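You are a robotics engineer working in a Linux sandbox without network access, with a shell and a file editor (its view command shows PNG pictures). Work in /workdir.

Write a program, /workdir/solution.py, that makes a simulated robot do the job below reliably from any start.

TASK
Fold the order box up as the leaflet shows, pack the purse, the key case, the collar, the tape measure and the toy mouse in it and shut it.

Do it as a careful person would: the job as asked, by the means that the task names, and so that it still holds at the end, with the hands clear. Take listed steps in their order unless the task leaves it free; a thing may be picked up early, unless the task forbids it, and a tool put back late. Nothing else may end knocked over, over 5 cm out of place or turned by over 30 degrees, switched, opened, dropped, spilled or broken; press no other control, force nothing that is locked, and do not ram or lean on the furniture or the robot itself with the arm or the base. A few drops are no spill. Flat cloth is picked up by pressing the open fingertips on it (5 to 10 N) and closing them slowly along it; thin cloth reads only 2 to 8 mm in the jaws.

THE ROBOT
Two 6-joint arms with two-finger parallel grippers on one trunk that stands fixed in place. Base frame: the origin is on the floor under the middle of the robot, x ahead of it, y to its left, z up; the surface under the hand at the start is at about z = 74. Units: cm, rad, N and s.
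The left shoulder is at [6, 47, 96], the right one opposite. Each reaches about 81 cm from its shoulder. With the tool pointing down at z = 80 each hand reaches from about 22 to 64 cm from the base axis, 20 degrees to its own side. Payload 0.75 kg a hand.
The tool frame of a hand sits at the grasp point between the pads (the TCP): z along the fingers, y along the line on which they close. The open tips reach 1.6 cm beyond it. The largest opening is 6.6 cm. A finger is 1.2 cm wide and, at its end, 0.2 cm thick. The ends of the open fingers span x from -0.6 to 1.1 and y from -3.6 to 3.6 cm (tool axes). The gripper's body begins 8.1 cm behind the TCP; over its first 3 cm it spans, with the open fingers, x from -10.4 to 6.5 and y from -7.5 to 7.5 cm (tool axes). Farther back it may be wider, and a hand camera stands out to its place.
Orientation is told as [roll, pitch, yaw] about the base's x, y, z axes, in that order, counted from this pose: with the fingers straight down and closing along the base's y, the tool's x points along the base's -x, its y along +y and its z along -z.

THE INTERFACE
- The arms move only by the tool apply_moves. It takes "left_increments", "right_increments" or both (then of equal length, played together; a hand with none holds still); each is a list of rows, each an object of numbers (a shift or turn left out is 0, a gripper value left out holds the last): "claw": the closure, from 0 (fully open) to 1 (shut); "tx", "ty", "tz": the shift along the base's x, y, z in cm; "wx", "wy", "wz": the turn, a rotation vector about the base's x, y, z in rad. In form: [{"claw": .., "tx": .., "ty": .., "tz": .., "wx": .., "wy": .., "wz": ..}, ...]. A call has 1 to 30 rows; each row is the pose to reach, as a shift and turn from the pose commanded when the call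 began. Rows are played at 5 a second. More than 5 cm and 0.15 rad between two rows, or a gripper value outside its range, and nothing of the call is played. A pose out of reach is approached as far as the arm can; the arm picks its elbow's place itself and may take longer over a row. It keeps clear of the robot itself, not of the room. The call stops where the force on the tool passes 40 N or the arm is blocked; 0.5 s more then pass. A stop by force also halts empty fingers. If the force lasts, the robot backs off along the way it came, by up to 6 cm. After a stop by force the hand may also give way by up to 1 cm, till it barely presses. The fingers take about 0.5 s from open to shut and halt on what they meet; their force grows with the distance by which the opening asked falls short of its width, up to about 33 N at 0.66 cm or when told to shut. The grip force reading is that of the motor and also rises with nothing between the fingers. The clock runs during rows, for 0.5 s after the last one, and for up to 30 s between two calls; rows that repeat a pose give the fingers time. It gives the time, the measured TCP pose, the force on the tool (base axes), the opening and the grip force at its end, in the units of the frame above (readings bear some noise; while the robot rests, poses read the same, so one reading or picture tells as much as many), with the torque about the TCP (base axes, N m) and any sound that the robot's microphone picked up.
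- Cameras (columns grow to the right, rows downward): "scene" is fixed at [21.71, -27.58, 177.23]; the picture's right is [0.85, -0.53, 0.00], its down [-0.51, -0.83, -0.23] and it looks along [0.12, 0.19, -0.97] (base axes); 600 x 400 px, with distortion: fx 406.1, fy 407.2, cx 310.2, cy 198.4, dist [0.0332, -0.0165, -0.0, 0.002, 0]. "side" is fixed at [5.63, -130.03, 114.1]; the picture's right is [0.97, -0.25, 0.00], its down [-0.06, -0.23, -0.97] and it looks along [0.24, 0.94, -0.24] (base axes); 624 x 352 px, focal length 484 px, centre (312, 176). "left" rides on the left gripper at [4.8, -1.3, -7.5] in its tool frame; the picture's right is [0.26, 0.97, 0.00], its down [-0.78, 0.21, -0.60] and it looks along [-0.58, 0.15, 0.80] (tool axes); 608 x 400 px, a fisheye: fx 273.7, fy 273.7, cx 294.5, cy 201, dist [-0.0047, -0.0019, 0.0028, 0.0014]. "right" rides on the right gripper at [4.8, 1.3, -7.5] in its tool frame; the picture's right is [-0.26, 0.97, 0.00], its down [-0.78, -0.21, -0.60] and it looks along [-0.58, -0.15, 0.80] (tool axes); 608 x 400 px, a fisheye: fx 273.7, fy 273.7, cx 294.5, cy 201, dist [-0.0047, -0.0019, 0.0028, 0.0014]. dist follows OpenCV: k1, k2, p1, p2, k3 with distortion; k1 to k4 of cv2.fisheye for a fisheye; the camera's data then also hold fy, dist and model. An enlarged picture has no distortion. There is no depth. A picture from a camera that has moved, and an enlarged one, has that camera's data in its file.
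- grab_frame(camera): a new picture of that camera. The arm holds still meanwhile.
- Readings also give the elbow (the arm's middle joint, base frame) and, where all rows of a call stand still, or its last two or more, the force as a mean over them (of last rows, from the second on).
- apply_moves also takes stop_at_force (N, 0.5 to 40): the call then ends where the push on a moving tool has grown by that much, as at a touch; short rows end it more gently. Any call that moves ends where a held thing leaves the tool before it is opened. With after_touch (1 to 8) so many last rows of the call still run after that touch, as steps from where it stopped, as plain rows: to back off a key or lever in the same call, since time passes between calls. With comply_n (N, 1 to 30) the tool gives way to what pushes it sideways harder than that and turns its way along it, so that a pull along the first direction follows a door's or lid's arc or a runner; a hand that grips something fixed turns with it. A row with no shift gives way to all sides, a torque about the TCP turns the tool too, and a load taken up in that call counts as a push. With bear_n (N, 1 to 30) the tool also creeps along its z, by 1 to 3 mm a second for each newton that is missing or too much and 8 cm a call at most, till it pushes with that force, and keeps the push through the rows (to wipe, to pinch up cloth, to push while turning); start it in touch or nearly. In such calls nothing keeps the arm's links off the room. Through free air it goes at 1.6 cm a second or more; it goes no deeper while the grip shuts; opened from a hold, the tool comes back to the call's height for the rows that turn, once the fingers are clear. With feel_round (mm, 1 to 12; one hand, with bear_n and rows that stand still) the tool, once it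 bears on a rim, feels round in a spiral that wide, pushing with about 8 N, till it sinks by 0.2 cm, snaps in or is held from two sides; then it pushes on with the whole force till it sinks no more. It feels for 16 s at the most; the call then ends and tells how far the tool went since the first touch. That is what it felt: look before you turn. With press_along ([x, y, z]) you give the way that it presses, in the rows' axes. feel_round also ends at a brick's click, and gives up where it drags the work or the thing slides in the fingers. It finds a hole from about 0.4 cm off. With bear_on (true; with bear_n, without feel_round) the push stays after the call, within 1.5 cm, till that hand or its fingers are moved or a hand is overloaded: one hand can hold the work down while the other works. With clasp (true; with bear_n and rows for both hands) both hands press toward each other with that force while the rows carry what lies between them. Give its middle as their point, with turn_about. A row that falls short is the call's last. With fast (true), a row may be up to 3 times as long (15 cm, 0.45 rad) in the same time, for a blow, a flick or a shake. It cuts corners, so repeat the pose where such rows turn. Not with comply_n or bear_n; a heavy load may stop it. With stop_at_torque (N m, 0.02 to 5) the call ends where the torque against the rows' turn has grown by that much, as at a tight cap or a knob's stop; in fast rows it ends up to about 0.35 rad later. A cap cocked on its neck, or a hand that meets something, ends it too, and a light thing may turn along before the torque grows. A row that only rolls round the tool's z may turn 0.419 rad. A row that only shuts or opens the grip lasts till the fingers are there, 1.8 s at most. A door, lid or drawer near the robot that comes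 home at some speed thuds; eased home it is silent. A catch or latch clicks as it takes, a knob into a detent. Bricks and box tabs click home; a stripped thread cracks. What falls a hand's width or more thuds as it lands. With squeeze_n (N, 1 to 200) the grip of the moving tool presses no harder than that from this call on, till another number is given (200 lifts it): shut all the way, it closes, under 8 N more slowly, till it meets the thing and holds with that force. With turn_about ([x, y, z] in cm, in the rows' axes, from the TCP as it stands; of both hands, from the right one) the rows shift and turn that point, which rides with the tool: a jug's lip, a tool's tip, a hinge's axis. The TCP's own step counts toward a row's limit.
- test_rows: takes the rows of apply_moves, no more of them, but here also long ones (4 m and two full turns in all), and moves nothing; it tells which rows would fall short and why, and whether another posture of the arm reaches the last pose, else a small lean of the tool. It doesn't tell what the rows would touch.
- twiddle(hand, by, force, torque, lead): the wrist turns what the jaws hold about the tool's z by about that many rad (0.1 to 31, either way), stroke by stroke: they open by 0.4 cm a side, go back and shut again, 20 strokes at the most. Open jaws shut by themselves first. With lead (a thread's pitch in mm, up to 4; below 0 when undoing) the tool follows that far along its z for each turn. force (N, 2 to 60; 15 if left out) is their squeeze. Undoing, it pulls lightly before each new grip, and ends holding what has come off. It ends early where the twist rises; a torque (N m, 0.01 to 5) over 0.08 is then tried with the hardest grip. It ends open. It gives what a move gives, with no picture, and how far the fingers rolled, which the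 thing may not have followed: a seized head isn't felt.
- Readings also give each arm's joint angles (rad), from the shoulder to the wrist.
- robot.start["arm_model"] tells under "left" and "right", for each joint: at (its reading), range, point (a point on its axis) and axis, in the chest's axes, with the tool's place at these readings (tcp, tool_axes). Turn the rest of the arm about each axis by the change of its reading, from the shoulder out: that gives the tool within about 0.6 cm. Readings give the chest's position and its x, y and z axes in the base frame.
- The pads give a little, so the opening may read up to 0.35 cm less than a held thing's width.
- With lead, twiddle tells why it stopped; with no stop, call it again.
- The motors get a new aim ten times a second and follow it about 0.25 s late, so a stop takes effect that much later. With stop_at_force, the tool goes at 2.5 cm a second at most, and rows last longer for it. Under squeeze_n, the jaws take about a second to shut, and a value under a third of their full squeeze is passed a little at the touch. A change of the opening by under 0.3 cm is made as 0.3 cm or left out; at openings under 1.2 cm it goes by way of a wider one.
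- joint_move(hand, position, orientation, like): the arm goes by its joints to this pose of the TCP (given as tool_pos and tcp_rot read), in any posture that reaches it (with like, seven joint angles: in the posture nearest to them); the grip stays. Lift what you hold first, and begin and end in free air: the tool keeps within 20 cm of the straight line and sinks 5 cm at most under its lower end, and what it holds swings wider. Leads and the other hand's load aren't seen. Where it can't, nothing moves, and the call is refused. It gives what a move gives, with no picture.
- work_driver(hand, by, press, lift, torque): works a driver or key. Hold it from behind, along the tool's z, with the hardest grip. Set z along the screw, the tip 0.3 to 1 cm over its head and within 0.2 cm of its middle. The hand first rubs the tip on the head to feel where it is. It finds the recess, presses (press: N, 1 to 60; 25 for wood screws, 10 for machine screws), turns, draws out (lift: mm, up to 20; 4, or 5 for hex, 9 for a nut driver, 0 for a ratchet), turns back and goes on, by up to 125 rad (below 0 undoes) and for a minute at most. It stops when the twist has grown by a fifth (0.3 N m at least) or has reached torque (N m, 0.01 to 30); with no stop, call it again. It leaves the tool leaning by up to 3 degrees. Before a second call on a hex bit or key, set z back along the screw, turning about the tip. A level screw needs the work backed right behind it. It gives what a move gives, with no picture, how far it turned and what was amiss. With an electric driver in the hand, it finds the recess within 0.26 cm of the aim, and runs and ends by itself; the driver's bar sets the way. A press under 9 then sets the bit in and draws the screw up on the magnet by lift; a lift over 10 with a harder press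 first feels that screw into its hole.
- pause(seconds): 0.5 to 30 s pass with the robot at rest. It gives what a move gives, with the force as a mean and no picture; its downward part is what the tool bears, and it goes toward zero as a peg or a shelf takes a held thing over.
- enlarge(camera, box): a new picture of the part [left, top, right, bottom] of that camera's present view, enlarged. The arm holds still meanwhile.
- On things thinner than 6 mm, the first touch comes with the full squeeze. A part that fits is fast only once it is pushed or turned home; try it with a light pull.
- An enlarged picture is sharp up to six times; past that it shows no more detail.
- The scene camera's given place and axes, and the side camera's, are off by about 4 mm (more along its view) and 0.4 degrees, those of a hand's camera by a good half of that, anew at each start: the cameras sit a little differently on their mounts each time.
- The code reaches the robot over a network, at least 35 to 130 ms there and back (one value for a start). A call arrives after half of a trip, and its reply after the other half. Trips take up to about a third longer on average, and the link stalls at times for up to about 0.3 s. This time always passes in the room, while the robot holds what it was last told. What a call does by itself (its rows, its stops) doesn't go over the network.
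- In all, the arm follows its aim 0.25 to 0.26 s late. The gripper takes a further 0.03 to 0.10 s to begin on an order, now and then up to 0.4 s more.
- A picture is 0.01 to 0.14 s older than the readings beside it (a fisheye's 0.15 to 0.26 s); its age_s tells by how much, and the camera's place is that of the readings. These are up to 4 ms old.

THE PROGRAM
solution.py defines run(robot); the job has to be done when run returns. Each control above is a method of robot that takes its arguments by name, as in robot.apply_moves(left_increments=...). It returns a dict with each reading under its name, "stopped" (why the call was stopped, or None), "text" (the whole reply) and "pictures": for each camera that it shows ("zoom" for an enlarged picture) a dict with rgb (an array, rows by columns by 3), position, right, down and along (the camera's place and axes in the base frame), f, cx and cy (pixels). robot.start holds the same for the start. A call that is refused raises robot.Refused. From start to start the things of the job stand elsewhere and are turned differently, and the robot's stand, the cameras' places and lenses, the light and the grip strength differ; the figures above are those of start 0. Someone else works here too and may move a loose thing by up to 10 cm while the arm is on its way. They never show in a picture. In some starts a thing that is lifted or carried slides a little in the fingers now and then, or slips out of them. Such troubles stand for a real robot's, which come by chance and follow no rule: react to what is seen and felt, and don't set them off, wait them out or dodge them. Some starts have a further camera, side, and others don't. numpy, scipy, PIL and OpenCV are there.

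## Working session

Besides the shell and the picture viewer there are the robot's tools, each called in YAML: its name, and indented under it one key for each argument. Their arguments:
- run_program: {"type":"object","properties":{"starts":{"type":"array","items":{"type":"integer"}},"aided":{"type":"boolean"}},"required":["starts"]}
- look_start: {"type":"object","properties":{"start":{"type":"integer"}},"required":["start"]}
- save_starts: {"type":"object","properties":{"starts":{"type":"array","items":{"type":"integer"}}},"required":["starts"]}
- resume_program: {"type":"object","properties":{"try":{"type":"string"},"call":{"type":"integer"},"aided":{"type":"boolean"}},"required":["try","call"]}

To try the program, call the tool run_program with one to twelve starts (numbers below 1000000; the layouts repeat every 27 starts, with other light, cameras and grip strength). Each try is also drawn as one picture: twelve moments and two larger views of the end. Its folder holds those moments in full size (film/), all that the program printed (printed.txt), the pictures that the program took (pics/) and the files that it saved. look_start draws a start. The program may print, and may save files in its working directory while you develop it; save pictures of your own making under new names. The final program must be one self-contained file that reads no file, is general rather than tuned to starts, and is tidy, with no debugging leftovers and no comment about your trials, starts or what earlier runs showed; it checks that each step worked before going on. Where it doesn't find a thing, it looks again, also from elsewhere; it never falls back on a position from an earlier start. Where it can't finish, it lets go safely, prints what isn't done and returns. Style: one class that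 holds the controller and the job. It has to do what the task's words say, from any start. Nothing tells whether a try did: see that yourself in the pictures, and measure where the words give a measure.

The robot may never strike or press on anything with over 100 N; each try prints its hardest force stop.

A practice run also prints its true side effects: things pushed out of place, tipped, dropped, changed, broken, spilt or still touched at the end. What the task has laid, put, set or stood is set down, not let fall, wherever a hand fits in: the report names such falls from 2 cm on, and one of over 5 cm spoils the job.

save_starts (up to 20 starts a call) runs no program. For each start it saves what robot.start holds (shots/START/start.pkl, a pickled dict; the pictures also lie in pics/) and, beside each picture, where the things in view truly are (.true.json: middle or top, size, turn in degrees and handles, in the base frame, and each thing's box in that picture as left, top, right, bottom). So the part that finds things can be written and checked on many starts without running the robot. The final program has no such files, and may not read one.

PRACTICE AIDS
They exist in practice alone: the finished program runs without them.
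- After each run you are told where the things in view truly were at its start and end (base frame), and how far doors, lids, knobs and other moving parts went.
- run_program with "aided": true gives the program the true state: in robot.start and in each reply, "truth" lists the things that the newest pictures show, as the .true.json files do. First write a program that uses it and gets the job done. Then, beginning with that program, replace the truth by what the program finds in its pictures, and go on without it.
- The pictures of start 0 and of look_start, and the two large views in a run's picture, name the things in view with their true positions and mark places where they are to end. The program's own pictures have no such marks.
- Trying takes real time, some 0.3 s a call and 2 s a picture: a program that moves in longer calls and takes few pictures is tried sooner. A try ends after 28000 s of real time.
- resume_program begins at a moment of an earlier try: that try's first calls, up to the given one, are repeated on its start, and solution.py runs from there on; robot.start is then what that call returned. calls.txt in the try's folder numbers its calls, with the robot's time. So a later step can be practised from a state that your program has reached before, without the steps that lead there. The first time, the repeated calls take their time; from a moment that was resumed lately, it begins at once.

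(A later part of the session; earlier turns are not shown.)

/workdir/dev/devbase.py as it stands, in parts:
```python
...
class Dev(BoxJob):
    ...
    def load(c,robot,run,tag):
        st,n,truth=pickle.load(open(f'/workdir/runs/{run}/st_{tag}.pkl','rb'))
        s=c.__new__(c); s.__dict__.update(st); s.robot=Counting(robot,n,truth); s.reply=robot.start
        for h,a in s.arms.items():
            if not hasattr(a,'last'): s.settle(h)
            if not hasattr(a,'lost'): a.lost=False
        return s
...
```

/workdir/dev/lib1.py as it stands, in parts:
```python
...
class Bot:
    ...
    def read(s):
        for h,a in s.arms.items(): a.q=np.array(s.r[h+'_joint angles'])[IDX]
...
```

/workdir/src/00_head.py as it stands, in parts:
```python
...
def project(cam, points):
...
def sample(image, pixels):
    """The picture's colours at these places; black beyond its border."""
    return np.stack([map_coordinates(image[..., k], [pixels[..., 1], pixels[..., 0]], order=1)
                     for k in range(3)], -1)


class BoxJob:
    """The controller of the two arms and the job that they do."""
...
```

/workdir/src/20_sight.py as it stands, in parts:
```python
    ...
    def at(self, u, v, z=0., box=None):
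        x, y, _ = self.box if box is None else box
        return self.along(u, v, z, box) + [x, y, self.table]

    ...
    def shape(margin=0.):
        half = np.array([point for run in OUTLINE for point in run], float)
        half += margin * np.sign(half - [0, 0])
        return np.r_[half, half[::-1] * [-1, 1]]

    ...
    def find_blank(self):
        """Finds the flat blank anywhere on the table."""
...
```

View /workdir/dev/v.png

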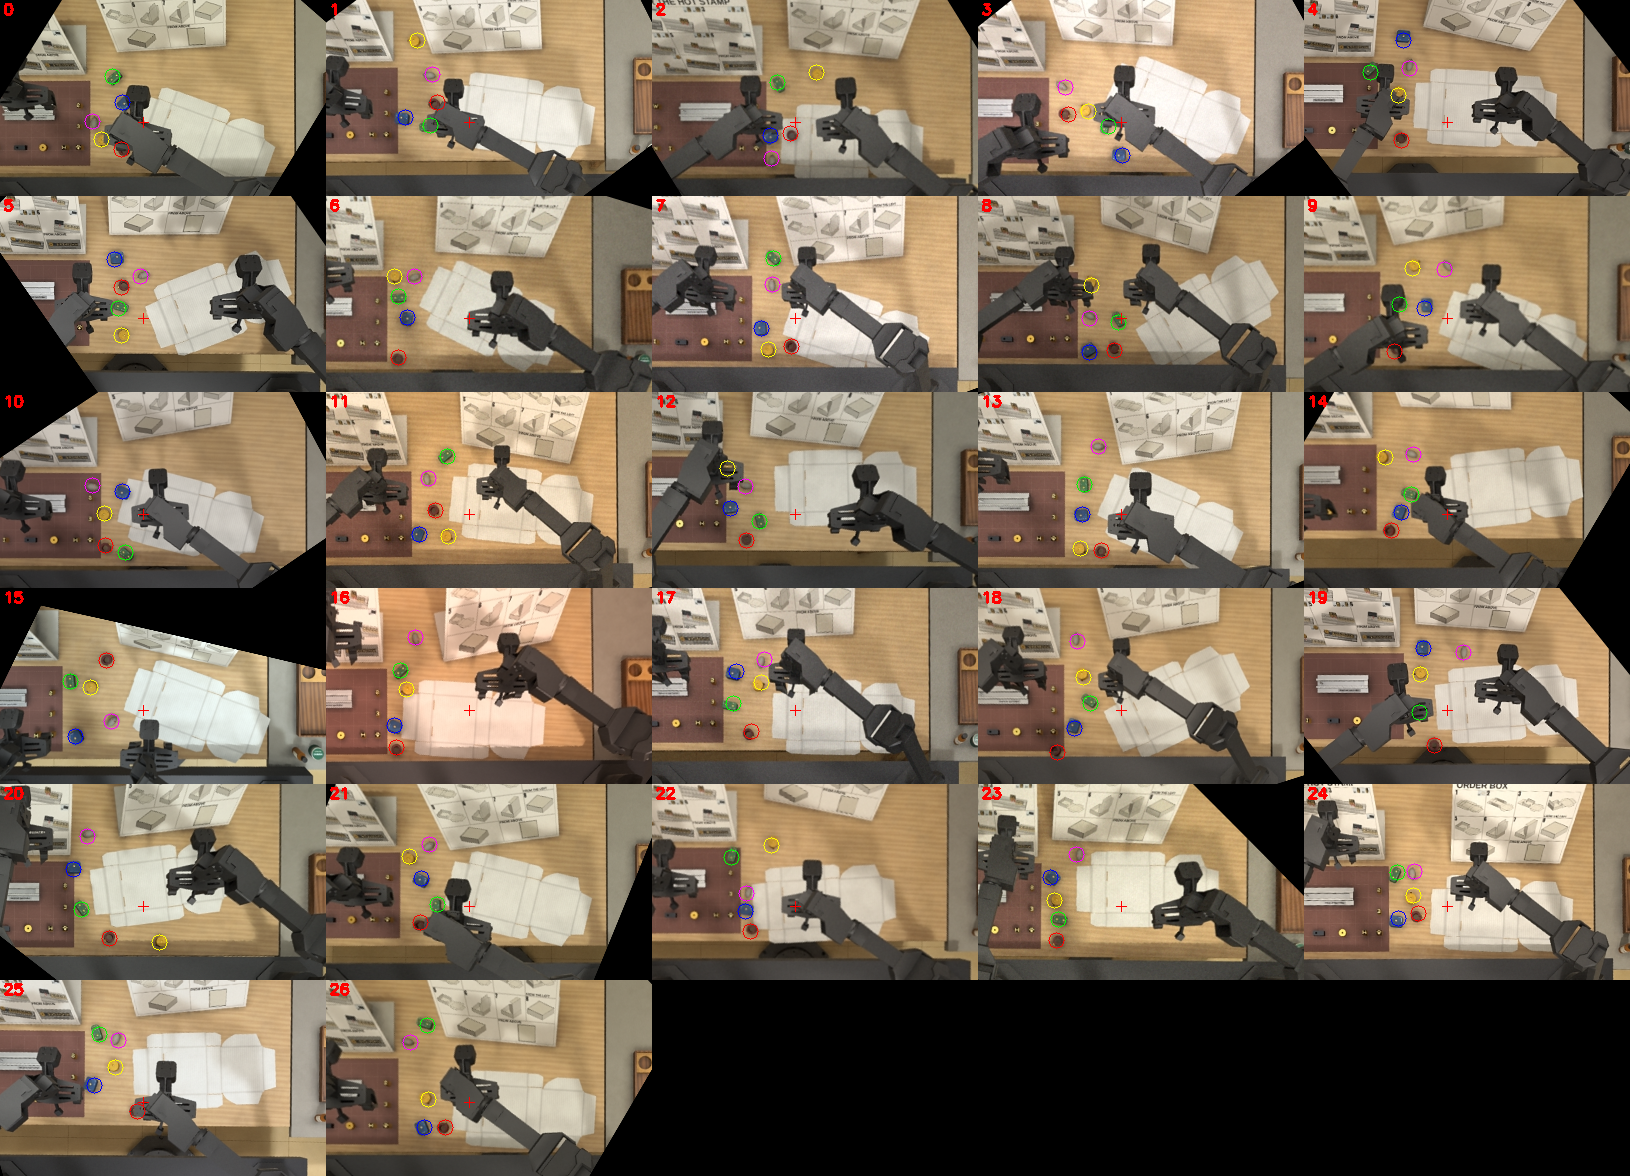

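```bash
cd /workdir; python3 - <<'E'
import json,glob,numpy as np
for s in range(27):
    T={}
    for f in glob.glob(f'shots/{s}/pics/*.true.json'):
        for t in json.load(open(f))['things']: T[t['name']]=t
    b=T.get('order box',{})
    f=lambda n:('(%2.0f,%3.0f)'%tuple(T[n]['centre'][:2]) if n in T else '(  ?   )')
    print('%2d'%s,f('order box'),'%4.0f'%(b.get('yaw',180)%360-180),*[n[0]+f(n) for n in ('purse','key case','collar','tape measure','toy mouse')],'paw',f('brass paw type'))
for n in ('purse','key case','collar','tape measure','toy mouse'): print(T.get(n))
E
```

```text
 0 (34,-15)  -20 p(46,  8) k(56, 12) c(28,  8) t(31, 16) t(38, 20) paw (29, 25)
 1 (42,-14)   -8 p(40, 24) k(37, 15) c(45, 12) t(70, 20) t(56, 14) paw (34, 30)
 2 (31,-14)   -2 p(33, 10) k(53,  7) c(34,  2) t(57, -8) t(24,  9) paw (29, 15)
 3 (45,-16)  -22 p(25, -1) k(36,  5) c(41, 20) t(42, 12) t(52, 22) paw (29, 30)
 4 (43, -7)   -3 p(70, 17) k(57, 30) c(31, 17) t(48, 18) t(59, 14) paw (34, 30)
 5 (41,-21)   21 p(60, 11) k(42,  9) c(50,  8) t(31,  8) t(54,  1) paw (34, 25)
 6 (42, -2)  -26 p(38, 24) k(46, 27) c(23, 27) t(54, 28) t(54, 21) paw (29, 35)
 7 (34,-17)  -17 p(34, 13) k(61,  8) c(27,  1) t(26, 10) t(51,  9) paw (29, 20)
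 8 (36,-27)   31 p(25, 12) k(36,  1) c(26,  2) t(51, 12) t(38, 12) paw (29, 20)
 9 (33,-17)  -20 p(42,  8) k(43, 18) c(25, 20) t(57, 13) t(57,  1) paw (  ?   )
10 (40,-11)  -14 p(47,  8) k(23,  7) c(26, 15) t(38, 15) t(49, 20) paw (29, 20)
11 (42,-13)   -6 p(30, 19) k(60,  8) c(40, 13) t(29,  8) t(52, 15) paw (29, 25)
12 (48,-12)    1 p(40, 25) k(35, 14) c(28, 19) t(56, 26) t(49, 19) paw (34, 30)
13 (38,-12)  -23 p(38, 15) k(50, 14) c(24,  8) t(25, 15) t(64,  8) paw (29, 25)
14 (48,-17)    6 p(39, 18) k(46, 14) c(32, 21) t(60, 24) t(61, 13) paw (39, 30)
15 (39,-14)  -20 p(28, 26) k(49, 28) c(57, 14) t(47, 20) t(34, 12) paw (29, 35)
16 (35,  6)   -4 p(32, 28) k(53, 26) c(24, 28) t(46, 24) t(66, 20) paw (  ?   )
17 (37,-12)   -1 p(53, 22) k(41, 24) c(30, 17) t(48, 13) t(58, 12) paw (34, 30)
18 (38,-15)   26 p(31, 18) k(41, 12) c(22, 25) t(50, 14) t(64, 17) paw (29, 25)
19 (40,-16)    4 p(62,  9) k(37, 10) c(24,  5) t(52, 10) t(60, -6) paw (34, 20)
20 (45,  0)    7 p(52, 27) k(37, 24) c(26, 13) t(24, -6) t(65, 21) paw (  ?   )
21 (43,-12)  -14 p(49, 18) k(39, 12) c(32, 19) t(57, 23) t(62, 15) paw (34, 30)
22 (38, -3)    3 p(36, 19) k(57, 24) c(28, 17) t(61,  9) t(43, 18) paw (34, 25)
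23 (45, -2)    0 p(49, 27) k(33, 24) c(25, 25) t(40, 26) t(58, 17) paw (29, 35)
24 (36,-14)   -3 p(33, 19) k(51, 19) c(35, 11) t(42, 13) t(52, 12) paw (  ?   )
25 (50,-17)    2 p(44, 19) k(64, 17) c(34,  2) t(51, 10) t(62,  9) paw (39, 25)
26 (35,-14)   -3 p(28, 17) k(68, 16) c(28,  9) t(39, 16) t(61, 23) paw (  ?   )
{'name': 'purse', 'centre': [28.1, 17.0, 74.9], 'size': [5.0, 4.2, 1.9], 'yaw': 21.0, 'tilt': 0, 'foot_top_z': [74.0, 75.9], 'box': [273, 20, 309, 56]}
{'name': 'key case', 'centre': [67.6, 15.9, 74.9], 'size': [5.6, 3.0, 1.8], 'yaw': 72.0, 'tilt': 0, 'foot_top_z': [74.0, 75.8], 'box': [227, 226, 256, 248]}
{'name': 'collar', 'centre': [28.1, 9.2, 74.8], 'size': [4.2, 4.0, 1.7], 'yaw': -21.0, 'tilt': 0, 'foot_top_z': [74.0, 75.7], 'box': [219, 12, 253, 44]}
{'name': 'tape measure', 'centre': [39.2, 15.6, 74.8], 'size': [4.6, 4.1, 1.7], 'yaw': -152.0, 'tilt': 0, 'foot_top_z': [74.0, 75.7], 'box': [251, 91, 280, 122]}
{'name': 'toy mouse', 'centre': [60.8, 22.6, 74.9], 'size': [4.7, 2.7, 1.9], 'yaw': -97.0, 'tilt': 0, 'foot_top_z': [74.0, 75.9], 'box': [267, 211, 292, 226]}
```

```bash
cd /workdir; cat dev/util.py; python3 - <<'E'
import json,glob,cv2,numpy as np
names=set()
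for f in glob.glob('shots/*/pics/*.true.json'):
    for t in json.load(open(f))['things']: names.add((t['name'],tuple(t.get('size',[]))))
print(sorted(n for n in names if not n[0].startswith('order')))
ims=[]
for s in (1,4,16,26):
    a=cv2.imread(f'shots/{s}/pics/000_scene.png'); b=cv2.imread(f'shots/{s}/pics/000_side.png')
    t=np.zeros((420,1300,3),np.uint8); t[:a.shape[0],:a.shape[1]]=a[:420]; t[:b.shape[0],650:650+b.shape[1]]=b[:420,:650]; ims.append(t)
cv2.imwrite('dev/v.png',np.vstack(ims))
E
```

```text
import json, numpy as np, cv2
def load(path):
    c=json.load(open(path.replace('.png','.json')))
    c={k:(np.array(v) if isinstance(v,list) else v) for k,v in c.items()}
    c['rgb']=cv2.imread(path)[:,:,::-1].copy()
    return c
def project(c,P):
    P=np.asarray(P,float); d=P-c['position']
    x,y,z=d@c['right'],d@c['down'],d@c['along']
    m=c.get('model')
    if m=='fisheye':
        r=np.hypot(x,y)+1e-12; t=np.arctan2(r,z); k=c['dist']
        td=t*(1+k[0]*t**2+k[1]*t**4+k[2]*t**6+k[3]*t**8)
        u,v=x/r*td,y/r*td
    else:
        u,v=x/z,y/z
        if m=='radial':
            k=c['dist']; r2=u*u+v*v; g=1+k[0]*r2+k[1]*r2**2+k[4]*r2**3
            u,v=u*g+2*k[2]*u*v+k[3]*(r2+2*u*u), v*g+k[2]*(r2+2*v*v)+2*k[3]*u*v
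    return np.stack([c['cx']+c['f']*u,c['cy']+c.get('fy',c['f'])*v],-1)
[('brass e type', (1.3, 1.8, 2.3)), ('brass h type', (1.7, 1.8, 2.3)), ('brass paw type', (2.0, 1.8, 2.3)), ('brass s type', (1.4, 1.8, 2.3)), ('collar', (4.2, 4.0, 1.7)), ('end stop', (4.2, 1.8, 1.4)), ('key case', (5.6, 3.0, 1.8)), ('purse', (5.0, 4.2, 1.9)), ('tape measure', (4.6, 4.1, 1.7)), ('thumb nut', (2.7, 2.7, 1.6)), ('toy mouse', (4.7, 2.7, 1.9)), ('type holder', (19.4, 6.8, 4.0)), ('type leaflet', (42.0, 19.3, 26.5))]
```

View /workdir/dev/v.png

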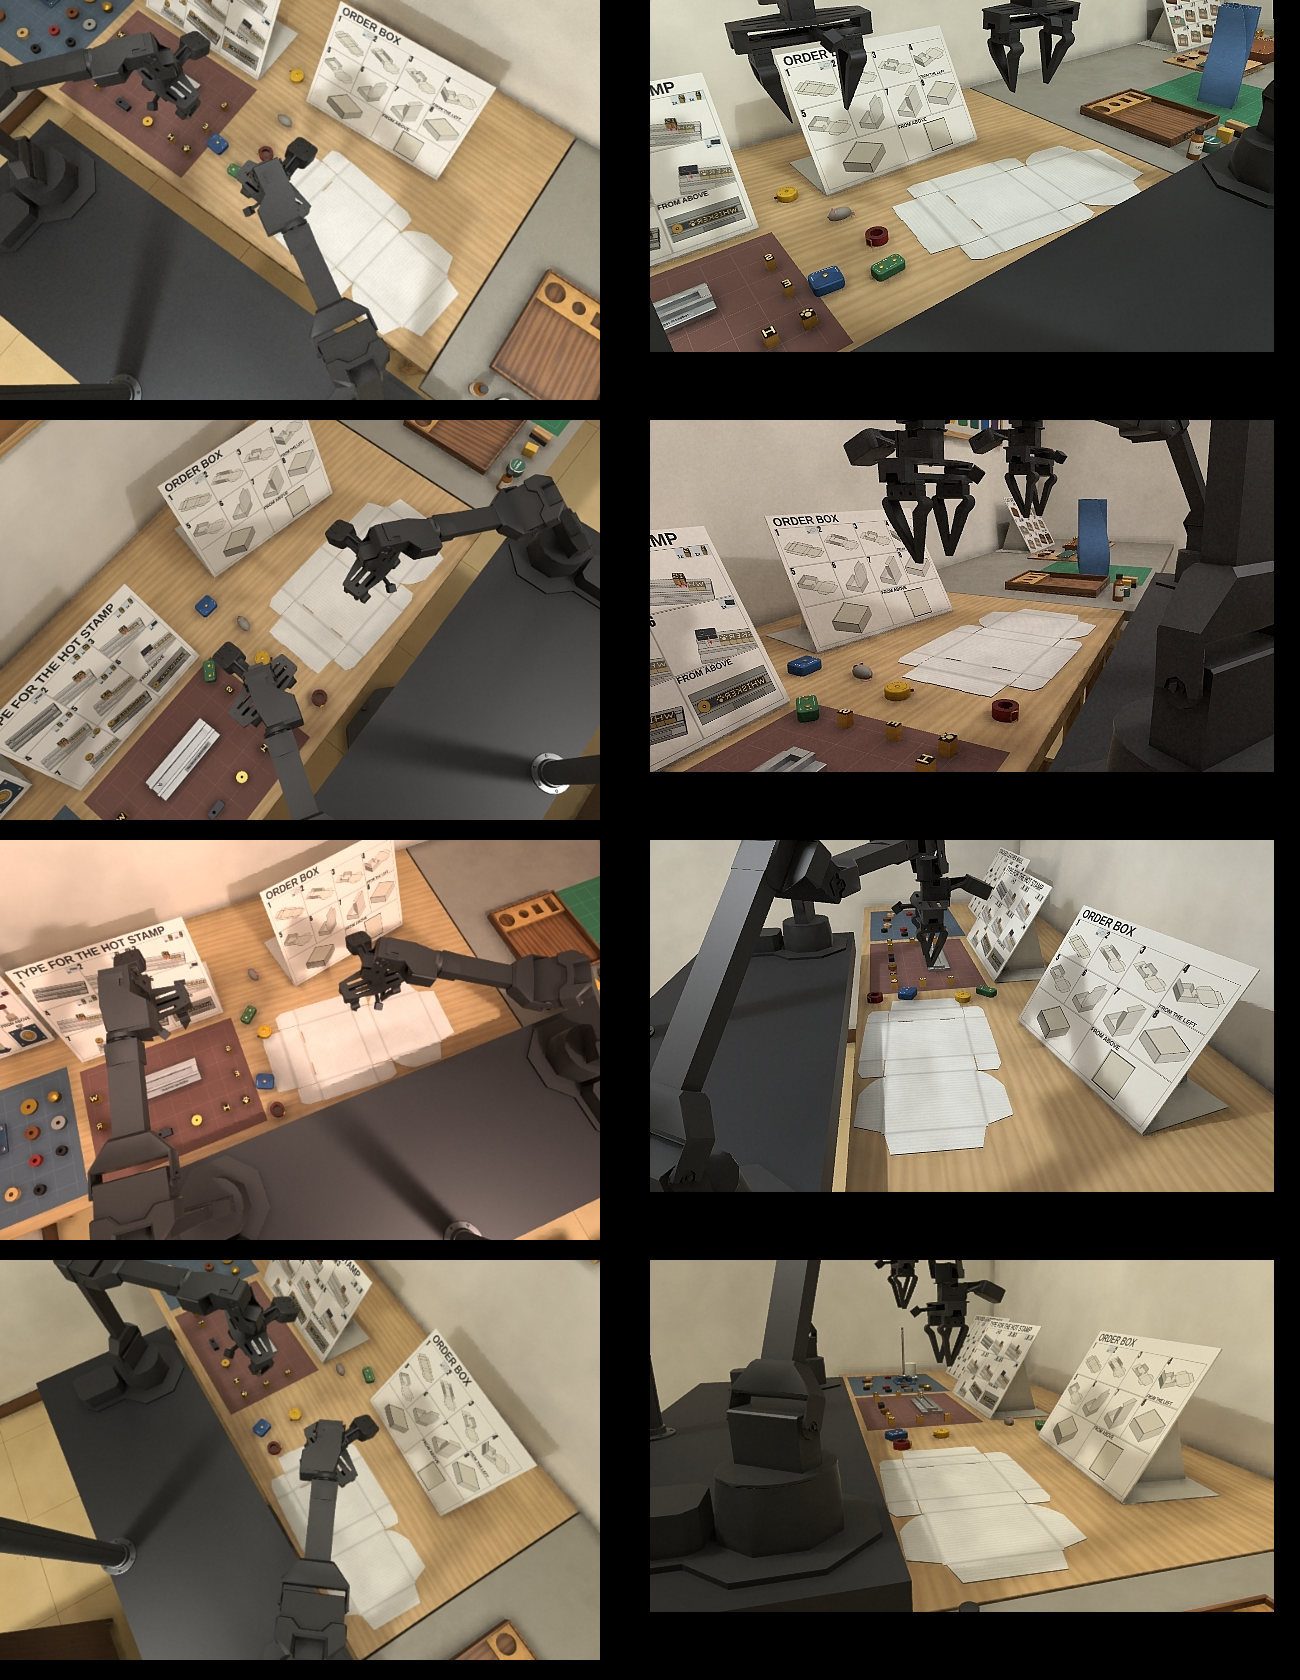

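```bash
cd /workdir; cat > dev/col.py <<'E'
import json,glob,numpy as np,cv2,sys,pickle,runpy
sys.dont_write_bytecode=True
src=''.join(open(f).read() for f in sorted(glob.glob('src/[0-8]*.py'))); G={}; exec(src,G); globals().update(G)
class Fake:
    def __init__(s,n): s.start=pickle.load(open(f'shots/{n}/start.pkl','rb'))
    def grab_frame(s,camera): return s.start
def job(n):
    j=BoxJob(Fake(n)); j.park=lambda *a:None
    j.T={t['name']:t for t in json.load(open(f'shots/{n}/pics/000_scene.true.json'))['things']}
    return j
NAMES=('purse','key case','collar','tape measure','toy mouse')
if __name__=='__main__':
    rows=[];S={}
    for n in range(27):
        j=job(n); cam=j.scene
        try: j.find_blank()
        except Trouble: print(n,'no blank'); continue
        u,v=np.meshgrid(np.arange(-12,12),np.arange(-28,12)); c=sample(cam.image,project(cam,j.at(u,v))).reshape(-1,3)
        c=c[c[:,1]>.8*np.percentile(c[:,1],90)]; white=np.median(c,0); row=[]
        for name in NAMES+('thumb nut','end stop'):
            if name not in j.T: row.append(np.zeros((64,64,3))); continue
            p=np.array(j.T[name]['centre']); g=np.arange(-4,4,1/8); x,y=np.meshgrid(g,g,indexing='ij')
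            im=sample(cam.image,project(cam,np.stack([p[0]+x,p[1]+y,0*x+75.5],-1)))/white; row.append(im*200)
            r=np.hypot(x,y); m=(r<1.0) if name!='collar' else (r>1.1)&(r<1.7)
            for k,mm in ((name,m),('round '+name,r>3.6)):
                q=np.median(im[mm],0); S.setdefault(k,[]).append([np.log(q[0]/q[1]),np.log(q[2]/q[1]),q.max()])
        rows.append(np.hstack(row)); print(n,white.round(),end='; ')
    while len(rows)%3: rows.append(rows[0]*0)
    k=len(rows)//3; cv2.imwrite('dev/v.png',np.hstack([np.vstack(rows[i*k:i*k+k]) for i in range(3)])[:,:,::-1].clip(0,255))
    print()
    for k,v in S.items(): print(f'{k:20s}',*[np.percentile(np.array(v)[:,i],[5,25,50,75,95]).round(2) for i in range(3)])
E
python3 dev/col.py
```

```text
0 no blank
1 no blank
2 no blank
3 [251. 245. 239.]; 4 [207. 198. 184.]; 5 [212. 209. 197.]; 6 no blank
7 no blank
8 [189. 182. 167.]; 9 [191. 184. 165.]; 10 [202. 197. 189.]; 11 no blank
12 [201. 197. 184.]; 13 no blank
14 [219. 209. 190.]; 15 [227. 236. 231.]; 16 [254. 221. 197.]; 17 [214. 208. 197.]; 18 [213. 203. 183.]; 19 [218. 207. 192.]; 20 [219. 220. 203.]; 21 [220. 215. 196.]; 22 [213. 203. 184.]; 23 [235. 228. 205.]; 24 no blank
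25 [229. 228. 221.]; 26 no blank

purse                [-0.38 -0.34 -0.31 -0.28 -0.23] [0.28 0.35 0.38 0.4  0.42] [0.46 0.53 0.57 0.59 0.63]
round purse          [0.13 0.16 0.17 0.17 0.2 ] [-0.28 -0.27 -0.25 -0.24 -0.2 ] [0.61 0.68 0.78 0.83 0.9 ]
key case             [-0.4  -0.37 -0.34 -0.24 -0.03] [-0.35 -0.34 -0.32 -0.3  -0.03] [0.3  0.45 0.5  0.56 0.58]
round key case       [0.02 0.16 0.17 0.18 0.31] [-0.29 -0.28 -0.27 -0.13  0.01] [0.42 0.56 0.74 0.83 0.88]
collar               [0.21 0.35 0.4  0.45 0.54] [-0.2  -0.17 -0.14 -0.1  -0.07] [0.34 0.39 0.42 0.43 0.52]
round collar         [0.15 0.17 0.17 0.2  0.25] [-0.32 -0.28 -0.27 -0.25 -0.08] [0.35 0.62 0.74 0.81 0.89]
tape measure         [0.16 0.21 0.23 0.23 0.25] [-1.09 -1.02 -1.   -0.9  -0.41] [0.58 0.83 0.91 0.97 1.02]
round tape measure   [0.12 0.16 0.17 0.17 0.19] [-0.3  -0.28 -0.27 -0.26 -0.17] [0.53 0.75 0.85 0.9  0.93]
toy mouse            [0.03 0.06 0.07 0.1  0.11] [-0.16 -0.11 -0.06 -0.05 -0.04] [0.58 0.63 0.66 0.69 0.75]
round toy mouse      [0.16 0.17 0.17 0.18 0.22] [-0.31 -0.29 -0.27 -0.26 -0.2 ] [0.67 0.8  0.86 0.91 0.94]
thumb nut            [nan nan nan nan nan] [nan nan nan nan nan] [0.1  0.46 0.89 0.94 1.08]
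round thumb nut      [nan nan nan nan nan] [nan nan nan nan nan] [0.14 0.44 0.48 0.5  0.52]
end stop             [0. 0. 0. 0. 0.] [0.05 0.05 0.05 0.05 0.05] [0.35 0.35 0.35 0.35 0.35]
round end stop       [0.04 0.04 0.04 0.04 0.04] [-0. -0. -0. -0. -0.] [0.37 0.37 0.37 0.37 0.37]/workdir/dev/col.py:26: RuntimeWarning: invalid value encountered in scalar divide
  q=np.median(im[mm],0); S.setdefault(k,[]).append([np.log(q[0]/q[1]),np.log(q[2]/q[1]),q.max()])
[ WARN:0@7.115] global loadsave.cpp:1063 imwrite_ Unsupported depth image for selected encoder is fallbacked to CV_8U.
```

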